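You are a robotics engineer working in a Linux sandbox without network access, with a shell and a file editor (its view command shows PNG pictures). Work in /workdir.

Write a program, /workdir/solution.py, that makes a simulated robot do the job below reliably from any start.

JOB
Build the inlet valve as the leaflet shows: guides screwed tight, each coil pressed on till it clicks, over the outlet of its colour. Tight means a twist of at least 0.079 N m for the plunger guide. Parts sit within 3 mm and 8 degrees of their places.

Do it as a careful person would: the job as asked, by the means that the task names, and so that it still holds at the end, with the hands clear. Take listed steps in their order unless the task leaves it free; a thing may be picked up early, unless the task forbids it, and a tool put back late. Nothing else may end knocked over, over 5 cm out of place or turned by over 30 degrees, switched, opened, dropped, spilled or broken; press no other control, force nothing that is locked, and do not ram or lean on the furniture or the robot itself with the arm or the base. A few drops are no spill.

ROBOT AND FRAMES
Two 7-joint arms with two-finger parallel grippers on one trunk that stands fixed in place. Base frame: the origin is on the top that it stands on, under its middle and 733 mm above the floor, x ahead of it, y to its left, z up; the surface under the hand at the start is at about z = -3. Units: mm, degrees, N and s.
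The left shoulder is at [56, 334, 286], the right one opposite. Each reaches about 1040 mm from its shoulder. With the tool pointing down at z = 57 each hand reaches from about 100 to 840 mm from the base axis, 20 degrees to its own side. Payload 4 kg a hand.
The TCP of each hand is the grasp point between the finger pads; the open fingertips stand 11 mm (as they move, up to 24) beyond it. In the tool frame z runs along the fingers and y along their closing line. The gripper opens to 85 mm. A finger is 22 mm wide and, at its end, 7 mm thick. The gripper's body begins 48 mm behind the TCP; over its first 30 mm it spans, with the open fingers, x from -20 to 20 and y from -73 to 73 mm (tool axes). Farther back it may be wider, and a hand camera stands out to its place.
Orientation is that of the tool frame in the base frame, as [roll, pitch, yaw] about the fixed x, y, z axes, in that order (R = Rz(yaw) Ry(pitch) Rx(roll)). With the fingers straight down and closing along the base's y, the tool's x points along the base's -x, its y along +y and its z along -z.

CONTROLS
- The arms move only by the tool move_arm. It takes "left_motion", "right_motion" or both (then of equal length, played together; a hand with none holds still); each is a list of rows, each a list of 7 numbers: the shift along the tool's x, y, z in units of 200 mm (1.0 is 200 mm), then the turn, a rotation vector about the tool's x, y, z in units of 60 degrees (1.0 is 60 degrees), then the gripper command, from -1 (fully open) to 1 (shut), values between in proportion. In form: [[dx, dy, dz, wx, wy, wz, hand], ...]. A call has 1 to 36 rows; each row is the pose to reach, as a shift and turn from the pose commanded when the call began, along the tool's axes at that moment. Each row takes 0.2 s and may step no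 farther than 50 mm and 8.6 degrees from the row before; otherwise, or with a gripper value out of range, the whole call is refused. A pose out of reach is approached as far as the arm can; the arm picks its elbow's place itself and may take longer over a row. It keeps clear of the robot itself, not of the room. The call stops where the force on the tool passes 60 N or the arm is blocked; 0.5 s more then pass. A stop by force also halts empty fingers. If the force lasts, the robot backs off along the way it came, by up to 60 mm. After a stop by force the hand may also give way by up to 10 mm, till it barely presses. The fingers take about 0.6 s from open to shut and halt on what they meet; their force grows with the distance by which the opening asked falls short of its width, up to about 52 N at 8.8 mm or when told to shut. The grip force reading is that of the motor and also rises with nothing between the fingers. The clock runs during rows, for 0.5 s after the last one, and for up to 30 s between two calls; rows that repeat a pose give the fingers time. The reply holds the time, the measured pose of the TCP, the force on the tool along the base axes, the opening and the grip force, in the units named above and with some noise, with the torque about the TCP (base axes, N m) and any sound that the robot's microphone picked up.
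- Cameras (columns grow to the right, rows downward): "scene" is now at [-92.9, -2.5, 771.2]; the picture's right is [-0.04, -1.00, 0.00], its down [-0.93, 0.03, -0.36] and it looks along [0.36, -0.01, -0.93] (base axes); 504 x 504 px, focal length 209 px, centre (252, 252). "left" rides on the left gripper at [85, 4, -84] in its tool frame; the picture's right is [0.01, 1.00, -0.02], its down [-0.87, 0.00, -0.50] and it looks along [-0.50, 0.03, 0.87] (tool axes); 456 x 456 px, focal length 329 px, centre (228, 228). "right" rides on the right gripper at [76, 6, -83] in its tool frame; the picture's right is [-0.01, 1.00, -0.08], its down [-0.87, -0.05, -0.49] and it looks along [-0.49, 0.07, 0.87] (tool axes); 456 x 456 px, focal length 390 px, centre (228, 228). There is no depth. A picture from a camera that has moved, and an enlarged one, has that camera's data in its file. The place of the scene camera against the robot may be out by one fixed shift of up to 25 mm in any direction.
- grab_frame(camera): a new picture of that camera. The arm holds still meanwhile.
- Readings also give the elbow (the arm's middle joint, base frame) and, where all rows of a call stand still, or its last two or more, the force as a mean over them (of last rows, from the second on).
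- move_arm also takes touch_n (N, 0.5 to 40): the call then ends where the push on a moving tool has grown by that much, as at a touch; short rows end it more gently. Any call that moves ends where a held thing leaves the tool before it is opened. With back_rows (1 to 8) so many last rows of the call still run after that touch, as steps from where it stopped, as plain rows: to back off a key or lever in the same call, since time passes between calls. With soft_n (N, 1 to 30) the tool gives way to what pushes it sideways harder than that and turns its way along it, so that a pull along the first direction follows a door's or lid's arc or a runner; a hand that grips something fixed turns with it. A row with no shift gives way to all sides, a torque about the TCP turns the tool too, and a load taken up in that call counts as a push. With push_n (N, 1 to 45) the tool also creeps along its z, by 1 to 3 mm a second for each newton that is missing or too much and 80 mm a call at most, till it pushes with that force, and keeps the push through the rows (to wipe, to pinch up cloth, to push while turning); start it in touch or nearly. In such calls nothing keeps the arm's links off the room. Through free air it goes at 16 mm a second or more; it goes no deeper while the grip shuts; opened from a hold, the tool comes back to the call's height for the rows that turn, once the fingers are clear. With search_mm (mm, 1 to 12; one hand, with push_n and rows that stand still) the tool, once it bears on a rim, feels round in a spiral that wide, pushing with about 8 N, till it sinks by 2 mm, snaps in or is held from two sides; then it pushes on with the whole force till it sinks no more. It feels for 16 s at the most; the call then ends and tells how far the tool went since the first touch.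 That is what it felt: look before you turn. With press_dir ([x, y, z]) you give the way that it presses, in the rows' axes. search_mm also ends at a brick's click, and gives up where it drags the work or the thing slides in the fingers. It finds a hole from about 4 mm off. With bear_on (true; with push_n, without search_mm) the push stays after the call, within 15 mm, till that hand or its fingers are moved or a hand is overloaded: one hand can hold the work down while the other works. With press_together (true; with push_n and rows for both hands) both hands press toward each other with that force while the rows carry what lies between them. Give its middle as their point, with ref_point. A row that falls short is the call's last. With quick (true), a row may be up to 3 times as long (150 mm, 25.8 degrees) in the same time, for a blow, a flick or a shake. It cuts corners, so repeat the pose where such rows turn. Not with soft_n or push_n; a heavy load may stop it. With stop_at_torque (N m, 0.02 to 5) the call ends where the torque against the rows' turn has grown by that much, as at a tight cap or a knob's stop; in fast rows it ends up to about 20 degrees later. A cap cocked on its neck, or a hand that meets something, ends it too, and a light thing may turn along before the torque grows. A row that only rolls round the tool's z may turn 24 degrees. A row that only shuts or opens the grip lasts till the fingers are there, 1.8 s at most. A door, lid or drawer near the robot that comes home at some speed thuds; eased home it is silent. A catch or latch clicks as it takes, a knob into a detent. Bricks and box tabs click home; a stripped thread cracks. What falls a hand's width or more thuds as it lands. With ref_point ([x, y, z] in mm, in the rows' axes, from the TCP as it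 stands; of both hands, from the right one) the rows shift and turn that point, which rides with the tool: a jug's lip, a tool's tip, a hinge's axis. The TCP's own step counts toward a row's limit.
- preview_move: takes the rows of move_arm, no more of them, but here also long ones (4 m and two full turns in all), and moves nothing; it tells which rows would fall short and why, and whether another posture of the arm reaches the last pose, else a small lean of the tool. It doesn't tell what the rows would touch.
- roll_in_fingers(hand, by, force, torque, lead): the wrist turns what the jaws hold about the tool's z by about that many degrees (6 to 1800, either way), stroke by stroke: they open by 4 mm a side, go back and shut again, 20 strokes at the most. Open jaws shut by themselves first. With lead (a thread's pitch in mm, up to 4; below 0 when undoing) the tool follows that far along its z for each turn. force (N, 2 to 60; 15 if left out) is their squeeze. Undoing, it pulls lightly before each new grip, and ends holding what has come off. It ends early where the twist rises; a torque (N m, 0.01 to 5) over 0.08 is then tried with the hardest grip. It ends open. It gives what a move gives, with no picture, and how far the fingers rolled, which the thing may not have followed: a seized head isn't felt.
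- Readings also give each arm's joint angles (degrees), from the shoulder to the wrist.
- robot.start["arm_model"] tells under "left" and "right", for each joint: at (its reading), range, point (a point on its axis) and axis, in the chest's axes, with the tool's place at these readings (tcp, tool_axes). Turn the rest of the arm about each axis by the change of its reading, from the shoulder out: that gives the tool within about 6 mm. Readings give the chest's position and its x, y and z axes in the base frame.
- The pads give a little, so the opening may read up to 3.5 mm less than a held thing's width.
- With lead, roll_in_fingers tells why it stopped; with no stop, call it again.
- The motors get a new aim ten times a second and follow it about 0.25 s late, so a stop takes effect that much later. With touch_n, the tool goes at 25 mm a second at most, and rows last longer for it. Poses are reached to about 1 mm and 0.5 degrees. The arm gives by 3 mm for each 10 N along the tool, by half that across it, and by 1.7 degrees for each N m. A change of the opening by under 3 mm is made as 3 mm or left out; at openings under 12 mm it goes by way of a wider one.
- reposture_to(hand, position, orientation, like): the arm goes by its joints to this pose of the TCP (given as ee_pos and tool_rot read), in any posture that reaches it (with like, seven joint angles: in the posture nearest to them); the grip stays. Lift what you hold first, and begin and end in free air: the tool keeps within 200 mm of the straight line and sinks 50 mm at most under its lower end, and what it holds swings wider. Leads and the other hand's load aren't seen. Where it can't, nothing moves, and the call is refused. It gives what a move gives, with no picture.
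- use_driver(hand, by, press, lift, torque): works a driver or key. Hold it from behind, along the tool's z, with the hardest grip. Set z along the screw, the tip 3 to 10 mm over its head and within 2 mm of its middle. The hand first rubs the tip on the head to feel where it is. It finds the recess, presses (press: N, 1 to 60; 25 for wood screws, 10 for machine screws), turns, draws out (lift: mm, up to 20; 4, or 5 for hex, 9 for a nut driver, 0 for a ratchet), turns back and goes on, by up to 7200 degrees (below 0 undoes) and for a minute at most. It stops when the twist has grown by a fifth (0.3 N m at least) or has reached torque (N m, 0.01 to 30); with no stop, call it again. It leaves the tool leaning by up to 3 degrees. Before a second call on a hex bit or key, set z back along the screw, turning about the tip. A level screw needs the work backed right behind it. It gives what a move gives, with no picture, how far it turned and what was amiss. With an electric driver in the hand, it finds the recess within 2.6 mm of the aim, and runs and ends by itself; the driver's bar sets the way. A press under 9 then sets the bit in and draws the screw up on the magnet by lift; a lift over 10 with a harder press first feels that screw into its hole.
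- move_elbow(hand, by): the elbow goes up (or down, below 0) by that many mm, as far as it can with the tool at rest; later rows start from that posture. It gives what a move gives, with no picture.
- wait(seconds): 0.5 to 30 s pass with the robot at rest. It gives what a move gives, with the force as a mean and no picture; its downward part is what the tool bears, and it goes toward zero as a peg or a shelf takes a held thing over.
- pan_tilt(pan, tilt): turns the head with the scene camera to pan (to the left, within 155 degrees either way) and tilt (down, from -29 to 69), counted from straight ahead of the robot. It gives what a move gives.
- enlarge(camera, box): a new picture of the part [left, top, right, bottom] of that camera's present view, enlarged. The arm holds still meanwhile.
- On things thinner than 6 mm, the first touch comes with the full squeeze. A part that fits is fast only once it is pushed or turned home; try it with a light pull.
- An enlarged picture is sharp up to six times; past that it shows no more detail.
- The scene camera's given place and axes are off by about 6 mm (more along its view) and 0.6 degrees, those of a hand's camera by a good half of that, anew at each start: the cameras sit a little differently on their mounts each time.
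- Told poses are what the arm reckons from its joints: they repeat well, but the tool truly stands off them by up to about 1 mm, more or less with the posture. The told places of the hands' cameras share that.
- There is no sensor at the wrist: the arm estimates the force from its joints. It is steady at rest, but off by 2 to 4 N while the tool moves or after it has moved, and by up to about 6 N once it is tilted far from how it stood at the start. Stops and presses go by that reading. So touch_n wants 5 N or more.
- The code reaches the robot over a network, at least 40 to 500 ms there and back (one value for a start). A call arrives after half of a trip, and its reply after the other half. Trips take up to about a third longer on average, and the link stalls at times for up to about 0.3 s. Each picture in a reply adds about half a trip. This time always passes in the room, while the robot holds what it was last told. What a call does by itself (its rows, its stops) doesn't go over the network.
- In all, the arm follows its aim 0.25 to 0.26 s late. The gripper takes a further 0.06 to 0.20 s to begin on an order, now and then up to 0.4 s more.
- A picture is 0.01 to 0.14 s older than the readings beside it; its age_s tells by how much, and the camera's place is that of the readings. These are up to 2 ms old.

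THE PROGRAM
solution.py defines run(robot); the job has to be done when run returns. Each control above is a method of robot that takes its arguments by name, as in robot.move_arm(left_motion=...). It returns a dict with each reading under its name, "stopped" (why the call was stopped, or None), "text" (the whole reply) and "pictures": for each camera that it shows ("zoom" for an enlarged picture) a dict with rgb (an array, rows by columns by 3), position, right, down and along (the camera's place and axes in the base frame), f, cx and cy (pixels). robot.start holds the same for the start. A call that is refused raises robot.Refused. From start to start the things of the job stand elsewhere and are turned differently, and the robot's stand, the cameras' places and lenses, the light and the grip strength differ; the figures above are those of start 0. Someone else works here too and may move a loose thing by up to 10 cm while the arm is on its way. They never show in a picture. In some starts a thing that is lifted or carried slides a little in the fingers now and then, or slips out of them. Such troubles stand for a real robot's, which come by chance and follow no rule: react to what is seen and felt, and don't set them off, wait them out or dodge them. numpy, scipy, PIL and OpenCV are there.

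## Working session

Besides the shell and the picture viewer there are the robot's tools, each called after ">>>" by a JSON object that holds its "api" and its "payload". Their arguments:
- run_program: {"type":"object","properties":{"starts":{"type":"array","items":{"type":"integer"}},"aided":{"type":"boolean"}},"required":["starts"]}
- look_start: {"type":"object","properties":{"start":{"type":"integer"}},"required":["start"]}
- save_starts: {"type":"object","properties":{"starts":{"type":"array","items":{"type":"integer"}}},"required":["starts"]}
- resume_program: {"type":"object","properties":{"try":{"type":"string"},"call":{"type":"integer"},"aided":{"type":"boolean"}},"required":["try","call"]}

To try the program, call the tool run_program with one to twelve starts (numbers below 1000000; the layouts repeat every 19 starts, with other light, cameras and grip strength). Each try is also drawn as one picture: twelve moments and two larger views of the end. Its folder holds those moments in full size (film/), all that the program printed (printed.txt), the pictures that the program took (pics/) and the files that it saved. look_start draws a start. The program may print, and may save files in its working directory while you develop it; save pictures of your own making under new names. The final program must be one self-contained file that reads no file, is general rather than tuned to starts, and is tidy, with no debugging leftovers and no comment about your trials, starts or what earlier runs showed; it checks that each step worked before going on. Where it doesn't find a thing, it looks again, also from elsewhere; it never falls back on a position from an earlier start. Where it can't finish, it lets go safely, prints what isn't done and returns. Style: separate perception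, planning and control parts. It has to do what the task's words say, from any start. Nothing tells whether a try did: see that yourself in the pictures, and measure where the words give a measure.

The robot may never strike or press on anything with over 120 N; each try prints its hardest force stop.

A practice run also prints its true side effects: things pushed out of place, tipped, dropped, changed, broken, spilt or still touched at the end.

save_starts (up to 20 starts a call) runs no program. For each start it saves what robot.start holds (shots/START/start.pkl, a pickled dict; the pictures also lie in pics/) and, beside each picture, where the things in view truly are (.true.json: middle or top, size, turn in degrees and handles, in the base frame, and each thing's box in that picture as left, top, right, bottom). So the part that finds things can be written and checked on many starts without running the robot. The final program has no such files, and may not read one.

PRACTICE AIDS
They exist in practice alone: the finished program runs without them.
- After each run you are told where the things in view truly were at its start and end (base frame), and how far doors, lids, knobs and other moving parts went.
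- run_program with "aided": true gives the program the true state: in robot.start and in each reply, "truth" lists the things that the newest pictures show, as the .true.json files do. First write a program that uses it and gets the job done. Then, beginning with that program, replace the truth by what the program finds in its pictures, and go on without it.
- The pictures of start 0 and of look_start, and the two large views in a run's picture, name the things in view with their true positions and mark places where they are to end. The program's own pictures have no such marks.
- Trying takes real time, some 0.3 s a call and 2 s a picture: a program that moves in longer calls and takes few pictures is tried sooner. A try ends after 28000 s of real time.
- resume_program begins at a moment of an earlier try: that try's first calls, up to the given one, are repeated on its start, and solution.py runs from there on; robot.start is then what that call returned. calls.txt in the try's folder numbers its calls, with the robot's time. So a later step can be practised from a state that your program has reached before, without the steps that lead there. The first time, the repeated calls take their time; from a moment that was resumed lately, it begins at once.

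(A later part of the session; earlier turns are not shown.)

```bash
cd /workdir && ls && wc -l src/* && cat src/f_job.py
```

```text
data
dev
old
pics
runs
shots
solution.py
src
start0
   112 src/a_head.py
   122 src/b2_kit.py
   173 src/b_shapes.py
   429 src/c2_find.py
   173 src/c_core.py
   305 src/d2_plan.py
    97 src/d_kin.py
   292 src/e_ctrl.py
   556 src/f_job.py
  2259 total


# ======================================================================== the job


@dataclass(eq=False)
class Step:
    """One part to be fitted, and its place in the valve's frame."""
    kind: Kind
    colour: str
    place: np.ndarray
    name: str


def leaflet_steps(colours):
    """The steps in the leaflet's order, given the colour of each seat's outlet."""
    return [Step(kind, colour if kind is COIL else "plain", seat, f"{kind.name} over the {colour} outlet")
            for kind in (DIAPHRAGM, PLUNGER, GUIDE, COIL) for seat, colour in zip(SEATS, colours)
            ] + [Step(SIEVE, "orange", INLET, "sieve in the inlet")]


class Surveyor:
    """Moves the cameras about to learn where things are."""
    GRID = np.indices((19, 25, 1)).reshape(3, -1).T * 45.0 + (-135.0, -540.0, 0.0)

    def __init__(self, link, arms):
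        self.link, self.arms = link, arms
        self.scene_view, self.scene_error = None, ORIGIN
        self.scene = self._find_fixtures()
        self.planner = Planner(self.scene, arms)
        self.driver = Driver(self.planner)

    def _robot(self):
        return [thing for arm in self.arms for thing in arm.bulk()]

    def _find_fixtures(self):
        for head in (None, (0.0, 65.0), (25.0, 60.0), (-25.0, 60.0)):
            if head:
                self.link.call("pan_tilt", pan=head[0], tilt=head[1])
            view = self.scene_view = View.of(self.link.table_picture())
            view.cover = self._robot() + [(MAST, ORIGIN)]
            valve, _ = find_fixture(view, VALVE, Pose.flat(300, 0, -4, 0), 500.0, range(0, 360, 4))
            valve, share = fit_pose(view, VALVE, valve, (20, 20, 30), (1, 1, 5), **COARSE)
            if share > 0.5:
                rise = (-4.0 - valve.p[2]) * Z
                view.camera, valve = view.camera.shifted(rise), Pose.flat(*(valve.p + rise), valve.yaw)
                view.cover.append((VALVE, valve))
                leaflet, share = find_fixture(view, LEAFLET, valve.nudged((220, 0, 0), (0, 0, 0)), 220.0,
                                              range(-20, 21, 2), LEAFLET_LEAN)
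                if share > 0.3:
                    return Scene(valve, leaflet)
        raise Setback("the valve and its leaflet were not found")

    def calibrate(self):
        """Learns the errors of all cameras on the valve. Returns the colours of its outlets."""
        scene, view, guess = self.scene, self.scene_view, self.scene.valve
        views = [view for arm in self.arms for view in self._calibrate_hand(arm)]
        seen, _ = fit_pose(view, VALVE, guess, (10, 10, 10), (0.1, 0.1, 2), **COARSE)
        correction = scene.valve @ seen.inverse()
        self.scene_error = view.told.inverse() @ correction @ view.camera
        view.camera = view.told @ self.scene_error
        view.cover = self._robot_when(view) + [(VALVE, scene.valve), (MAST, ORIGIN)]
        scene.leaflet, _ = fit_pose(view, LEAFLET, correction @ scene.leaflet, (10, 10, 0), (0, 0, 3), **COARSE)
        view.cover.append((LEAFLET_BULK, scene.leaflet))
        scene.rack, _ = find_fixture(view, RACK, scene.valve, 450.0, range(0, 180, 4))
        self._survey(view)
        return outlet_colours(views, scene.valve)

    def _robot_when(self, view):
        return [thing for arm in self.arms for thing in arm.bulk(arm.parking)]

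    def _calibrate_hand(self, arm):
        scene, sightings, valve, level = self.scene, [], self.scene.valve, None
        for height, asides in ((270.0, [0.0]), (190.0, [70.0, -70.0, 0.0]), (105.0, [0.0, 35.0, -35.0])):
            if height < 150.0:
                level = self._touch_seat(arm, valve) - SEAT_RIM
                arm.camera_error, valve = hand_eye(sightings, valve, level)
            yaws = list(range(0, 360, 120 if sightings else 30))
            for aside in asides:
                options = [Option(valve @ Pose(height * Z, turn(Z, yaw) @ DOWN) @ Pose(aside * Y)) for yaw in yaws]
                plan = self.planner.best(options, [arm])
                if plan is None:
                    continue
                yaws.pop(options.index(plan.option))
                self.driver.go(plan)
                view = arm.look()
                seen, share = find_near(view, VALVE, valve, 15.0 if sightings else 60.0)
                if share > 0.45:
                    level = level if sightings else seen.p[2]
                    sightings.append((view, seen))
                    arm.camera_error, valve = hand_eye(sightings, valve, level)
            if len(sightings) < len(asides):
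                raise Setback(f"the {arm.side} camera did not find the valve")
        if arm is self.arms[0]:
            scene.valve = valve
        arm.bias = scene.valve.p - valve.p
        arm.move(arm.tool.shifted(60.0 * Z))
        for view, _ in sightings:
            view.camera = view.told.shifted(arm.bias) @ arm.camera_error
        return [view for view, _ in sightings]

    def _touch_seat(self, arm, valve):
        """The height of the middle seat's rim, felt with the fingertips."""
        arm.set_opening(14.0)
        rim = Pose(valve.p + (SEAT_RIM + fingertip(14.0)) * Z, arm.tool.R)
        arm.move(rim.shifted(24.0 * Z))
        if not arm.feel(rim.shifted(-24.0 * Z), 5.0, 1.4):
            raise Setback("the valve was not felt where it was seen")
        height = arm.tool.p[2] - fingertip(14.0)
        arm.move(arm.tool.shifted(35.0 * Z))
        arm.set_opening(WIDE_OPEN)
        return height

    def survey(self):
        """Looks over the whole table with the arms out of the way."""
        for arm in self.arms:
            self.driver.park(arm)
        view = View.of(self.link.table_picture())
        view.camera = view.told @ self.scene_error
        self._survey(view)

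    def _survey(self, view):
        scene = self.scene
        view.cover = self._robot_when(view) + scene.tall_things()
        finder = PartFinder(view, scene, WORK_LOW, WORK_HIGH, 1.2)
        grid = self.GRID + scene.table * Z
        grid = grid[np.all([model.distance(at.to_local(grid + 5.0 * Z)) > 3.0 for model, at in scene.things()], axis=0)]
        scene.unseen = grid
        scene.bare = grid[finder.shows(grid, 35.0, bare=True) & (norm(grid - scene.valve.p) < 350.0)]
        scene.take_in(finder)

    def inspect(self, arm, point, around=None):
        """Updates the scene near a point from where the hand is: as far as its camera sees, or so many mm around."""
        cover = self.scene.tall_things() + self._robot_seen_by(arm)
        view = arm.look(cover, point, around) if around else arm.look(cover)
        self.scene.take_in(PartFinder(view, self.scene, point[:2] - 130.0, point[:2] + 130.0, 1.5))

    def close_up(self, arm, kind, pose):
        """A hand's enlarged view of where a part is thought to be."""
        cover = self.scene.fixtures() + self._robot_seen_by(arm)
        return arm.look(cover, kind.middle(pose), kind.model.radius + 12.0)

    def _robot_seen_by(self, arm):
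        return self.planner.other(arm).bulk() + [(arm.chain.pedestal, ORIGIN)]

    def approach(self, point, distance, unlike=()):
        """Brings an empty hand's camera to where it sees a point. Returns that arm, or None where none can."""
        busy = [thing for arm in self.arms if arm.held for thing in arm.bulk()]
        blocking = self.scene.tall_things() + busy + [(arm.chain.pedestal, ORIGIN) for arm in self.arms]
        options, free = viewpoints(point, distance, blocking, unlike), [arm for arm in self.arms if not arm.held]
        plan = self.driver.go_any(self.planner.plans(options, free, beside=busy, least=10.0))
        if plan is None:
            return None
        plan.arm.open_wide()
        return plan.arm

    def search(self, step):
        """Yields the parts that may be a step's, again and again, looking ever more thoroughly as they prove false."""
        for _ in self._looks(step):
            yield from islice(iter(lambda: self.scene.wanted(step), []), 6)
        self.scene.mistaken.clear()

    def _looks(self, step):
        """Pauses after each look: over the whole table, and with a hand's camera wherever the part may be hidden."""
        yield
        for patience in (6, 50):
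            self.survey()
            yield
            if step.kind is PLUNGER:
                yield self._visit(self.scene.rack.p, 80.0)
            for spot, part in islice(self.scene.leads(step), patience):
                self._visit(spot, 80.0 if part else None)
                self.scene.suppose(step, spot)
                yield

    def _visit(self, spot, around):
        with suppress(Setback):
            if arm := self.approach(spot, 280.0):
                self.inspect(arm, spot, around)

    def measure(self, arm, kind, pose, reach, tolerance=np.inf, least=0.0):
        """The exact pose of a part that is not held, and the share of its edges that show there.

        The given arm looks first. One clear view does if the part's top is within `tolerance` of where it was
        expected. Else, if it shows the share `least` at least, further views tell how the part lies.
        """
        seen, fits = [], [(pose, 0.0)]
        while len(seen) < 3 and best_of(fits)[0][1] < CLEAR and (not seen or seen[0][1] >= least):
            if seen or arm is None:
                arm = self.approach(pose.advanced(kind.length).p, 190.0, [view for view, _ in seen])
            if arm is None:
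                break
            view = self.close_up(arm, kind, pose)
            level, share = refine_resting(view, kind, pose, reach)
            if norm(level.advanced(kind.length).p - pose.advanced(kind.length).p) < tolerance:
                fits.append((level, share))
            if seen and best_of(fits)[0][1] < CLEAR:
                turned, both = refine_freely(view, best_of(seen)[0][0], kind, level)
                if kind.lowest(turned) > kind.lowest(pose) - 3.0:
                    fits.append((turned, both))
            seen.append((view, share))
        return best_of(fits)[0]

    def examine(self, step, arm=None):
        """Looks at a step's place, first with the given arm, and notes what it finds there.

        Returns the height of the part's foot where it sits straight in its place, or else None.
        """
        scene, kind = self.scene, step.kind
        home = scene.valve @ Pose(step.place + kind.home * Z)
        part = Part(kind, step.colour, home, 2.0)
        scene.note_fitted(step, None)
        scene.loose = [other for other in scene.loose if norm(other.middle - part.middle) > 12.0]
        try:
            part.pose, share = self.measure(arm, kind, home, 2.0, 0.8)
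        except Setback:
            scene.note_fitted(step, kind.stop)
            raise
        if share < LIKELY:
            return None
        *aside, rise = home.to_local(part.pose.p)
        askew = part.pose.turn_to(home) if kind.terminals else angle_between(part.pose.axis, Z)
        if kind.home + rise > kind.stop + 2.2 or norm(np.array(aside)) > 2.5 or askew > 7.0:
            scene.loose.append(part)
            return None
        scene.note_fitted(step, kind.home + rise)
        return kind.home + rise


class Builder:
    """Fetches the parts and fits them."""
    TRIES = 12

    def __init__(self, surveyor, steps):
        self.surveyor, self.link, self.arms = surveyor, surveyor.link, surveyor.arms
        self.scene, self.planner, self.driver = surveyor.scene, surveyor.planner, surveyor.driver
        self.steps, self.done, self.fast = steps, set(), set()

    def build(self):
        """Works through the steps in their order. Returns those that could not be done."""
        setbacks = Counter()
        while (left := [step for step in self.steps if step not in self.done]) and setbacks[left[0]] < self.TRIES:
            try:
                if not self._clear_up(left[0]):
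                    self._do(left[0])
            except SETBACKS as setback:
                print(f"{left[0].name}: {setback}")
                setbacks[left[0]] += self.TRIES // 2 if isinstance(setback, Missing) else 1
        for arm in 2 * self.arms:
            with suppress(*SETBACKS):
                self._empty_hands()
            with suppress(*SETBACKS):
                self.driver.park(arm)
        return left

    def _do(self, step):
        arm = None
        if step not in self.scene.fitted:
            arm = self._fetch(step)
            self._insert(arm, step)
        if step.kind in (GUIDE, COIL) and step not in self.fast:
            arm = self._tighten(step, arm) if step.kind is GUIDE else self._press_on(step)
        self._empty_hands()
        height = self.surveyor.examine(step, arm)
        if height is None or height > step.kind.home + 2.0:
            self.fast.discard(step)
            raise Setback("the part does not sit as it should")
        self.done.add(step)

    def _empty_hands(self):
        """Gets both hands into free air, with nothing in them."""
        for arm in sorted(self.arms, key=lambda arm: arm.held is not None):
            arm.withdraw()
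            if arm.held:
                self._put_down(arm)

    def _clear_up(self, step):
        """Deals with what a setback has left behind. Tells whether a part had fallen."""
        self._empty_hands()
        falls = [arm.lost_at for arm in self.arms if arm.lost_at is not None]
        if not falls:
            return False
        self.scene.last_fall = falls[0]
        self.scene.mistaken.clear()
        self.surveyor.survey()
        uppermost = {tuple(other.place): other for other in self.steps if other in self.done}
        for other in [*uppermost.values(), step]:
            near = norm((self.scene.valve.to_world(other.place) - falls[0])[:2]) < 60.0
            if near and other not in self.fast and self.surveyor.examine(other) is None:
                self.done.discard(other)
        for arm in self.arms:
            arm.lost_at = None
        return True

    # ---- fetching

    def _fetch(self, step):
        """Returns an arm that holds the step's part by its top."""
        for _ in range(3):
            arm = self._pick(step)
            if angle_between(arm.held.grip.axis, -Z) > 47.0 and abs(arm.held.grip.axis[1]) < 0.5:
                arm = self._hand_over(arm)
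            if any(self._insertions(arm, step)):
                return arm
            self._put_down(arm)
        raise Setback("no grip on the part lets the hand reach the valve")

    def _pick(self, step):
        for wanted in self.surveyor.search(step):
            part, plan = self._choose(wanted)
            if plan:
                self.driver.go(plan)
                plan.arm.open_wide()
            arm = plan.arm if plan else self.surveyor.approach(part.middle, 230.0)
            part, share = self._look_closely(arm, step, part) if arm else (part, 0.0)
            plan = self.planner.best(grasps(part), self.arms, but=part) if share > LIKELY else None
            if plan is None:
                self.scene.dismiss(part)
                continue
            arm = self._close_in(plan)
            pose, still = refine_resting(self.surveyor.close_up(arm, part.kind, part.pose), part.kind, part.pose, 1.5)
            if still < 0.6 * share:
                self.planner.failed.append(plan)
                raise Setback(f"the {part.kind.name} is no longer where it was seen")
            self._grip(plan, part, part.kind.middle(pose) - part.middle)
            self.scene.forget(part)
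            arm.move(arm.tool.shifted(12.0 * Z), 5.0)
            arm.withdraw()
            return arm
        raise Missing(f"no {step.kind.name} was found that could be gripped")

    def _choose(self, wanted):
        """The wanted part that is surest and easiest to take, and a plan for that if there is one."""
        plans = {part: self.planner.best(grasps(part), self.arms, but=part) for part in wanted}
        return min(plans.items(), key=lambda pair: (pair[1].cost if pair[1] else 100.0) - 30.0 * pair[0].score)

    def _look_closely(self, arm, step, expected):
        """The part that is found where one was expected, with its exact pose, and the share of its edges seen."""
        self.surveyor.inspect(arm, expected.middle)
        part = self.scene.suppose(step, expected.middle)
        stands_out = part is not None and not self.scene.over_rack(part.middle)
        if part is None:
            self.scene.loose.append(part := expected)
        pose, share = self.surveyor.measure(arm, part.kind, part.pose, 5.0, least=0.0 if stands_out else FAINT)
        if share > LIKELY:
            part.pose = pose
        return part, share

    def _close_in(self, plan):
        """Brings the fingers to just short of a grasp. Returns the arm."""
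        self.driver.go(plan)
        plan.arm.set_opening(plan.option.opening)
        plan.arm.move(plan.option.tool.advanced(-38.0))
        return plan.arm

    def _grip(self, plan, part, shift):
        """Takes a part that has turned out to lie a little off the place for which the grasp was planned."""
        arm, tool = plan.arm, plan.option.tool.shifted(shift)
        part.pose = part.pose.shifted(shift)
        if arm.feel(tool.advanced(-5.0), 8.0, 3.0) or (arm.feel(tool, 8.0) and norm(arm.tool.p - tool.p) > 2.0):
            self.planner.failed.append(plan)
            raise Setback(f"the fingers met something beside the {part.kind.name}")
        arm.take(part, plan.option.closed)

    def _see_load(self, arm):
        """A hand's own close-up of the part that it holds, the part's pose there, and the share of its edges seen."""
        kind = arm.held.part.kind
        view = self.surveyor.close_up(arm, kind, arm.load)
        return view, *refine_held(view, kind, arm.load, arm.tool, arm.squash)

    def _measure_load(self, arm):
        """Measures how the part lies in the fingers, with the other hand's camera too if it seems to have slid.

        Tells whether it lay about as was thought.
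        """
        kind, was = arm.held.part.kind, arm.load
        view, pose, share = self._see_load(arm)
        if share < LIKELY or norm(kind.middle(pose) - kind.middle(was)) > 1.7 or pose.turn_to(was) > 4.0:
            if helper := self.surveyor.approach(pose.p, 200.0, [view]):
                pose, share = refine_by_two(view, self.surveyor.close_up(helper, kind, pose), kind, pose)
                self.driver.park(helper)
            if share < FAINT:
                raise Setback(f"the {kind.name} is not seen between the fingers")
        arm.held.grip = arm.tool.inverse() @ pose
        return norm(pose.p - was.p) < 4.0 and pose.turn_to(was) < 5.0

    def _hand_over(self, giver):
        """Passes a part to the other hand, which takes it by its top. Returns the arm that then holds it."""
        taker, kind = self.planner.other(giver), giver.held.part.kind

        def taking(pose, q=None):
            return self.planner.best(end_grasps(kind, pose, leans=(0,)), [taker], beside=giver.bulk(q))

        def needed(plan):
            if plan is None:
                raise Setback("the hands cannot meet")
            return plan

        shown = self.planner.plans(presentations(giver.held, np.sign(taker.chain.base[1])), [giver], least=20.0)
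        showing = self.driver.go_any(plan for plan in islice(shown, 30)
                                     if taking(plan.option.tool @ giver.held.grip, self.planner.arrival(plan)))
        if showing is None:
            return giver
        giver.move(showing.option.tool)
        own_view, pose, _ = self._see_load(giver)
        self.driver.go(needed(taking(pose)))
        taker.open_wide()
        pose, share = refine_by_two(own_view, self.surveyor.close_up(taker, kind, pose), kind, pose)
        if share < FAINT:
            raise Setback(f"the {kind.name} is not seen between the fingers")
        giver.held.grip, plan = giver.tool.inverse() @ pose, needed(taking(pose))
        self._close_in(plan)
        self._grip(plan, replace(giver.held.part, pose=pose), ORIGIN.p)
        giver.let_go()
        giver.withdraw()
        self.driver.park(giver)
        return taker

    def _put_down(self, arm):
        """Sets the held part down on a bare spot."""
        room = self.planner.gaps(self.scene.bare[:, None] + 10.0 * Z, 0.0, self.scene.things())
        spots = sorted(self.scene.bare[room >= self.planner.FAR], key=lambda spot: norm(spot - (340.0, 0.0, 0.0)))
        plan = self.driver.go_any(self.planner.plans(set_downs(arm.held, spots[:12]), [arm]))
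        if plan is None:
            raise Setback("there is no spot to put the part down")
        arm.move(plan.option.tool.shifted(14.0 * Z))
        arm.feel(plan.option.tool.shifted(-4.0 * Z), 5.0, 0.7)
        self.scene.loose.append(replace(arm.held.part, pose=plan.option.tool @ arm.held.grip, score=2.0))
        arm.let_go()
        arm.withdraw()

    # ---- fitting

    def _insertions(self, arm, step):
        """The plans by which an arm can fit the part that it holds."""
        if angle_between(arm.held.grip.axis, -Z) > 25.0:
            return []
        spins = (0,) if step.kind.terminals else range(0, 360, 15)
        targets = [self.scene.valve @ Pose(step.place + step.kind.home * Z, turn(Z, spin)) for spin in spins]
        return self.planner.plans(placings(arm.held, targets, step.kind.entry - step.kind.home + 55.0), [arm])

    def _insert(self, arm, step):
        """Lowers the held part into its place and lets go of it."""
        clicks = self.link.clicks
        for _ in range(4):
            if not self.driver.go_any(self._insertions(arm, step)):
                raise Setback(f"the {step.kind.name} cannot be fitted as it lies in the fingers")
            if self._lower(arm, step):
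                break
            arm.withdraw()
        else:
            raise Setback("the part does not go into its place")
        if step.kind is COIL and self.link.clicks > clicks:
            self.fast.add(step)
        arm.let_go()
        self.scene.note_fitted(step, step.kind.stop)

    def _lower(self, arm, step):
        """Aims the held part at its place and feels its way in. Tells whether it went all the way down."""
        kind, valve = step.kind, self.scene.valve
        place = valve.to_world(step.place)

        def tool_for(height):
            spin = valve.yaw if kind.terminals else arm.load.yaw
            return Pose.flat(*(place + height * Z), spin) @ arm.held.grip.inverse()

        def short_by():
            return arm.load.p[2] - place[2] - kind.stop

        arm.move(tool_for(kind.entry + 18.0), 25.0)
        if not self._measure_load(arm):
            return False
        place = self._see_place(arm, step)
        for rise in (8.0, 2.0):
            arm.feel(tool_for(kind.entry + rise), step=2.0)
        arm.feel(tool_for(kind.stop - 3.5))
        if abs(short_by()) < 1.5:
            return True
        if short_by() > 0.0:
            arm.feel_round(8.0, 2.5)
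        view, pose, _ = self._see_load(arm)
        seated = place + np.outer(kind.stop + kind.length / 2 - np.array([0.0, 1.5, 3.0]), Z)
        misses = norm(view.on_plane(view.project(kind.middle(pose)), seated[:, 2:]) - seated)
        return short_by() < 3.0 and misses.min() < 1.8

    def _see_place(self, arm, step):
        """Where the hand that hovers over a step's place sees that place."""
        scene, cover = self.scene, [(step.kind.model, arm.load)]
        valve, share = fit_pose(arm.look(cover), scene.assembly, scene.valve, (1, 1, 0), (0, 0, 0), spacing=1.2)
        place = (valve if share > FAINT else scene.valve).to_world(step.place)
        if step.kind is PLUNGER:
            socket = Pose(place + DIAPHRAGM.home * Z)
            view = arm.look(cover + [(MANIFOLD, scene.valve)], DIAPHRAGM.middle(socket), 16.0)
            seen, share = refine_resting(view, DIAPHRAGM, socket, 0.8)
            if share > LIKELY and norm(seen.p - socket.p) < 1.2:
                return place + seen.p - socket.p
        return place

    def _come_over(self, step, tips, spins, opening):
        """Brings an empty hand over a fitted part, to lower its fingertips to a height. Returns the plan."""
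        self._empty_hands()
        at = step.place + (tips + fingertip(opening)) * Z
        options = [Option(self.scene.valve @ Pose(at, turn(Z, spin) @ DOWN), 0.0, 70.0 * Z, opening, opening)
                   for spin in spins]
        plan = self.driver.go_any(self.planner.plans(options, self.arms))
        if plan is None:
            raise Setback(f"no hand can reach the {step.kind.name}")
        plan.arm.set_opening(opening)
        return plan

    def _tighten(self, step, arm):
        """Screws a guide down until the twist is well over what counts as tight. Returns the arm that did it."""
        tips = GUIDE.stop + GUIDE.hold
        arm = arm or self._come_over(step, tips, range(0, 360, 30), GUIDE.width + 8.0).arm
        around = self.scene.valve.to_world(step.place + (tips + fingertip(GUIDE.width)) * Z)
        arm.feel(Pose(around, swing(arm.tool.axis, -Z) @ arm.tool.R), 8.0, 3.0)
        if not any(arm.screw(1080, 2.0 * TIGHT) for _ in range(2)):
            self._loosen(step)
            raise Setback("the guide does not take its thread")
        self.fast.add(step)
        return arm

    def _press_on(self, step):
        """Presses on a coil's top with the fingertips until it clicks. Returns the arm that did it."""
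        clicks = self.link.clicks
        plan = self._come_over(step, COIL.stop + COIL.length + 4.0, (0, 180), GUIDE.width + 3.0)
        plan.arm.move(plan.option.tool, 15.0)
        plan.arm.feel(plan.option.tool.shifted(-8.0 * Z))
        plan.arm.press_until_click(53.0)
        plan.arm.set_opening(COIL.width + 8.0)
        if self.link.clicks == clicks:
            self._loosen(step)
            raise Setback("the coil did not click")
        self.fast.add(step)
        return plan.arm

    def _loosen(self, step):
        """Counts a part that sits in the valve as a loose one, to be taken out and fitted anew."""
        self.scene.note_fitted(step, None)
        pose = self.scene.valve @ Pose(step.place + step.kind.stop * Z)
        self.scene.loose.append(Part(step.kind, step.colour, pose, 2.0))


def run(robot):
    link = Link(robot)
    arms = [Arm(link, side) for side in SIDES]
    try:
        for arm in arms:
            tuck_away(arm)
        surveyor = Surveyor(link, arms)
        steps = leaflet_steps(surveyor.calibrate())
    except SETBACKS as setback:
        print(f"Not done: the whole valve ({setback}).")
        return
    left = Builder(surveyor, steps).build()
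    print("Not done: " + ", ".join(step.name for step in left) + "." if left else "The valve is built.")
```

```bash
cd /workdir && cat src/e_ctrl.py
```

```text
# ======================================================================== control


class Setback(Exception):
    """Something went wrong that may be tried again."""


class Refusal(Setback):
    """A move cannot be made; no harm is done."""


class Missing(Setback):
    """A part was not found anywhere."""


# A fit to a picture that shows nothing of use can fail in its arithmetic; that is a setback like any other.
SETBACKS = (Setback, ArithmeticError, LookupError, ValueError, cv2.error)


class Link:
    """The line to the robot, with its latest readings and the number of clicks that it has heard."""

    def __init__(self, robot):
        self.robot, self.readings, self.clicks = robot, dict(robot.start), 0

    def call(self, control, **arguments):
        try:
            reply = getattr(self.robot, control)(**arguments)
        except self.robot.Refused as refusal:
            raise Refusal(f"{control} was refused: {refusal}") from None
        self.readings.update(reply)
        self.clicks += any(word in str(reply.get("heard")) for word in ("snap", "click"))
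        return reply

    def picture(self, camera, box=None):
        if box is None:
            return self.call("grab_frame", camera=camera)["pictures"][camera]
        return self.call("enlarge", camera=camera, box=[int(edge) for edge in box])["pictures"]["zoom"]

    def table_picture(self):
        """The scene camera's view of the table, put together from enlarged tiles."""
        whole = View.of(self.picture("scene"))
        corners = whole.project([(x, y, 0.0) for x in (-170, 720) for y in (-540, 540)])
        low, high, side = corners.min(axis=0), corners.max(axis=0), round(whole.size[0] * whole.f / 1100.0)
        counts = np.minimum(np.ceil((high - low) / side - 0.2).astype(int), whole.size // side)
        left, top = np.clip(np.rint((low + high - counts * side) / 2), 0, whole.size - counts * side)
        tiles = [[self.picture("scene", np.array([left, top] * 2) + side * np.array([i, j, i + 1, j + 1]))
                  for i in range(counts[0])] for j in range(counts[1])]
        return dict(tiles[0][0], rgb=np.vstack([np.hstack([tile["rgb"] for tile in row]) for row in tiles]))


@dataclass
class Held:
    """A part between the fingers: its pose in the tool frame and its width there."""
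    part: Part
    grip: Pose
    width: float


class Arm:
    """One arm with its hand and its camera."""

    def __init__(self, link, side):
        self.link, self.side, self.chain = link, side, Kinematics(link.readings, side)
        self.bias, self.camera_error = np.zeros(3), ORIGIN
        self.asked, self.held = WIDE_OPEN, None
        self.way_out, self.lost_at, self.trail = None, None, deque(maxlen=5)
        self.lens = View.of(link.picture(side))
        self.mount = self.tool.inverse() @ self.lens.told
        self.parking = self.chain.hanging(105.0 * np.sign(self.chain.base[1]), 290.0, 400.0)

    def _reading(self, name):
        return np.array(self.link.readings[f"{self.side}_{name}"], float)

    @property
    def tool(self):
        return Pose(self._reading("ee_pos") + self.bias,
                    Rotation.from_euler("xyz", self._reading("tool_rot"), degrees=True).as_matrix())

    @property
    def joints(self):
        return self._reading("joint angles")

    @property
    def opening(self):
        return float(self._reading("opening"))

    @property
    def load(self):
        """The pose of the held part."""
        return self.tool @ self.held.grip

    @property
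    def squash(self):
        """The share of its width that a soft part has lost between the fingers."""
        return max(0.0, 1.0 - (self.opening + 0.3) / self.held.width) if self.held.part.kind is DIAPHRAGM else 0.0

    @property
    def is_parked(self):
        return np.abs(self.joints - self.parking)[:4].max() < 15.0

    def bulk(self, q=None):
        tool = self.tool if q is None else self.chain.tool(q)
        return [(self.chain.bulk(self.joints if q is None else q), ORIGIN), (hand_model(round(self.opening)), tool)]

    def is_holding(self):
        return self.held is not None and self.opening > self.asked + 0.8

    def _row(self, pose):
        tool = self.tool
        return [*(tool.to_local(pose.p) / 200.0).tolist(), *(to_rotvec(tool.R.T @ pose.R) / 60.0).tolist(),
                1.0 - 2.0 * self.asked / WIDE_OPEN]

    def _play(self, poses, **options):
        return self._act("move_arm", **{f"{self.side}_motion": [self._row(pose) for pose in poses]}, **options)

    def _act(self, control, **arguments):
        """Carries out a move, makes sure that the load is still there, and tells why the move stopped early."""
        stopped = self.link.call(control, **arguments)["stopped"]
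        if self.held and not self.is_holding():
            name, self.lost_at, self.held = self.held.part.kind.name, self.load.p, None
            raise Setback(f"the {name} slipped out of the fingers")
        return stopped

    def _line(self, goal, step):
        start = self.tool
        count = np.ceil(max(norm(goal.p - start.p) / step, start.turn_to(goal) / 8.0))
        return [start.toward(goal, share) for share in np.linspace(0, 1, int(np.clip(count, 1, 36)) + 1)[1:]]

    def move(self, goal, step=45.0):
        """Moves the tool in a straight line through free air."""
        for _ in range(3):
            stopped = self._play(self._line(goal, step))
            if stopped or norm(self.tool.p - goal.p) < 4.0:
                break
        if stopped or norm(self.tool.p - goal.p) > 8.0:
            raise Setback(f"the {self.side} hand fell short: {stopped or 'out of reach'}")

    def feel(self, goal, force=7.0, step=1.0):
        """Moves the tool slowly toward a pose, and tells whether it touched something on the way."""
        return self._play(self._line(goal, step), touch_n=force) is not None

    def feel_round(self, force, width):
        """Presses down lightly and circles until what the hand holds sinks in."""
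        self._play([self.tool] * 5, push_n=force, press_dir=(self.tool.R.T @ -Z).tolist(), search_mm=width)

    def press_until_click(self, most):
        """Aims ever deeper into what it touches, so that the arm's give makes a growing force, and eases off again."""
        clicks, depth, stopped = self.link.clicks, 0.0, None
        while self.link.clicks == clicks and self._reading("wrist_force")[2] < most and depth < 36.0 and not stopped:
            rows = self._line(self.tool.shifted(-3.0 * Z), 0.75)
            depth, stopped = depth + 3.0, self._play(rows + 2 * rows[-1:])
        self._play(self._line(self.tool.shifted((depth + 8.0) * Z), 5.0))

    def set_opening(self, opening):
        self.asked = float(np.clip(opening, 0.0, WIDE_OPEN))
        self._play([self.tool])

    def open_wide(self):
        if self.asked < WIDE_OPEN and not self.held:
            self.set_opening(WIDE_OPEN)

    def take(self, part, width):
        """Shuts the fingers on a part."""
        self.set_opening(width - part.kind.squeeze)
        self.held = Held(part, self.tool.inverse() @ part.pose, width)
        if not self.is_holding() or self.opening > width + 3.0:
            self.let_go()
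            raise Setback(f"the grip on the {part.kind.name} failed")

    def let_go(self):
        width, self.held = self.held.width, None
        self.set_opening(max(self.opening, width) + 8.0)

    def reaches(self, *poses):
        return "every row is in reach" in self.link.call(
            "preview_move", **{f"{self.side}_motion": [self._row(pose) for pose in poses]})

    def reposture(self, q, halvings=2):
        """Goes to a posture by the joints, in shorter legs where the robot finds no way for the whole."""
        tool = self.chain.tool(q)
        try:
            stopped = self._act("reposture_to", hand=self.side, position=tool.p.tolist(), like=q.tolist(),
                                orientation=Rotation.from_matrix(tool.R).as_euler("xyz", degrees=True).tolist())
        except Refusal:
            if not halvings:
                raise
            for leg in ((self.joints + q) / 2, q):
                self.reposture(leg, halvings - 1)
        else:
            if stopped:
                raise Setback(f"the {self.side} arm was stopped: {stopped}")

    def withdraw(self, step=25.0):
        """Backs out to where it waited before it came close to something."""
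        if self.way_out and norm(self.way_out.p - self.tool.p) > 3.0:
            self.move(Pose(self.way_out.p, self.tool.R), step)
        self.way_out = None

    def screw(self, by, torque):
        """Turns what stands between the fingers along its thread, and tells whether the twist rose to the torque."""
        reply = self.link.call("roll_in_fingers", hand=self.side, by=by, force=30, torque=torque,
                               lead=THREAD_LEAD if by > 0 else -THREAD_LEAD)
        self.asked = self.opening
        return "rose to the torque" in str(reply["stopped"])

    def look(self, cover=(), point=None, around=0.0):
        """The camera's whole view or, where a point is given, a close-up of so many mm around it."""
        lens, box = self.lens, None
        if point is not None:
            lens.camera = self.tool @ self.mount @ self.camera_error
            half = min(around * lens.pixels_per_mm(point), lens.size[0] / 2)
            corner = np.floor(np.clip(lens.project(point), half, lens.size - half) - half)
            box = [*corner, *(corner + np.floor(2 * half))]
        view = View.of(self.link.picture(self.side, box))
        if box and view.pixels_per_mm(point) > CLOSE_UP:
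            view = view.shrunk(round(view.size[0] * CLOSE_UP / view.pixels_per_mm(point)))
        view.told = view.told.shifted(self.bias)
        view.camera = view.told @ self.camera_error
        view.cover = [(hand_model(round(self.opening - 1.5), False), self.tool), *cover]
        return view


class Driver:
    """Brings the arms to the poses that the planner chose."""

    def __init__(self, planner):
        self.planner = planner

    def go(self, plan):
        """Takes the plan's arm to its waiting pose; the other arm makes way unless it holds a part."""
        arm, option, other = plan.arm, plan.option, self.planner.other(plan.arm)
        if not other.held:
            try:
                self.park(other)
            except Refusal:
                self.park(arm)
                self.park(other)
        arm.way_out = None
        try:
            if not (self.planner.can_go_straight(plan) and arm.reaches(option.waiting, option.tool)):
                if route := self.planner.low_route(plan):
                    self._follow(arm, route)
                else:
                    self._swing(arm, self.planner.raised(arm, plan.joints))
                if not arm.reaches(option.waiting, option.tool):
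                    raise Refusal(f"the {arm.side} hand cannot reach its goal")
            arm.move(option.waiting)
        except Setback:
            self.planner.failed.append(plan)
            raise
        arm.way_out = option.waiting

    def go_any(self, plans):
        """Follows the first of some plans whose waiting pose can be reached. Returns that plan, or None."""
        for plan in islice(plans, 8):
            with suppress(Refusal):
                self.go(plan)
                return plan
        return None

    def park(self, arm):
        if not arm.is_parked:
            arm.withdraw()
            self._swing(arm, np.append(arm.parking[:6], np.clip(arm.joints[6], -120.0, 120.0)))

    def _swing(self, arm, goal):
        arm.way_out = None
        rise = arm.chain.tool(self.planner.raised(arm, arm.joints)).p - arm.chain.tool(arm.joints).p
        if rise[2] > 5.0:
            arm.trail.append(arm.joints)
            arm.move(arm.tool.shifted(rise))
        route = self.planner.route(arm, goal)
        if route is None:
            raise Refusal(f"there is no free way for the {arm.side} arm")
        self._follow(arm, route)

    def _follow(self, arm, route):
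        for q in route:
            arm.reposture(q)
            arm.trail.append(arm.joints)


def tuck_away(arm):
    """Parks an arm before the scene is known: high up, and swinging close to its base."""
    if arm.tool.p[2] < 380.0:
        arm.move(arm.tool.shifted((390.0 - arm.tool.p[2]) * Z))
    for heading in (0.0, 45.0, 90.0):
        arm.reposture(arm.chain.hanging(heading * np.sign(arm.chain.base[1]), 210.0, 400.0))
    arm.reposture(arm.parking)
```

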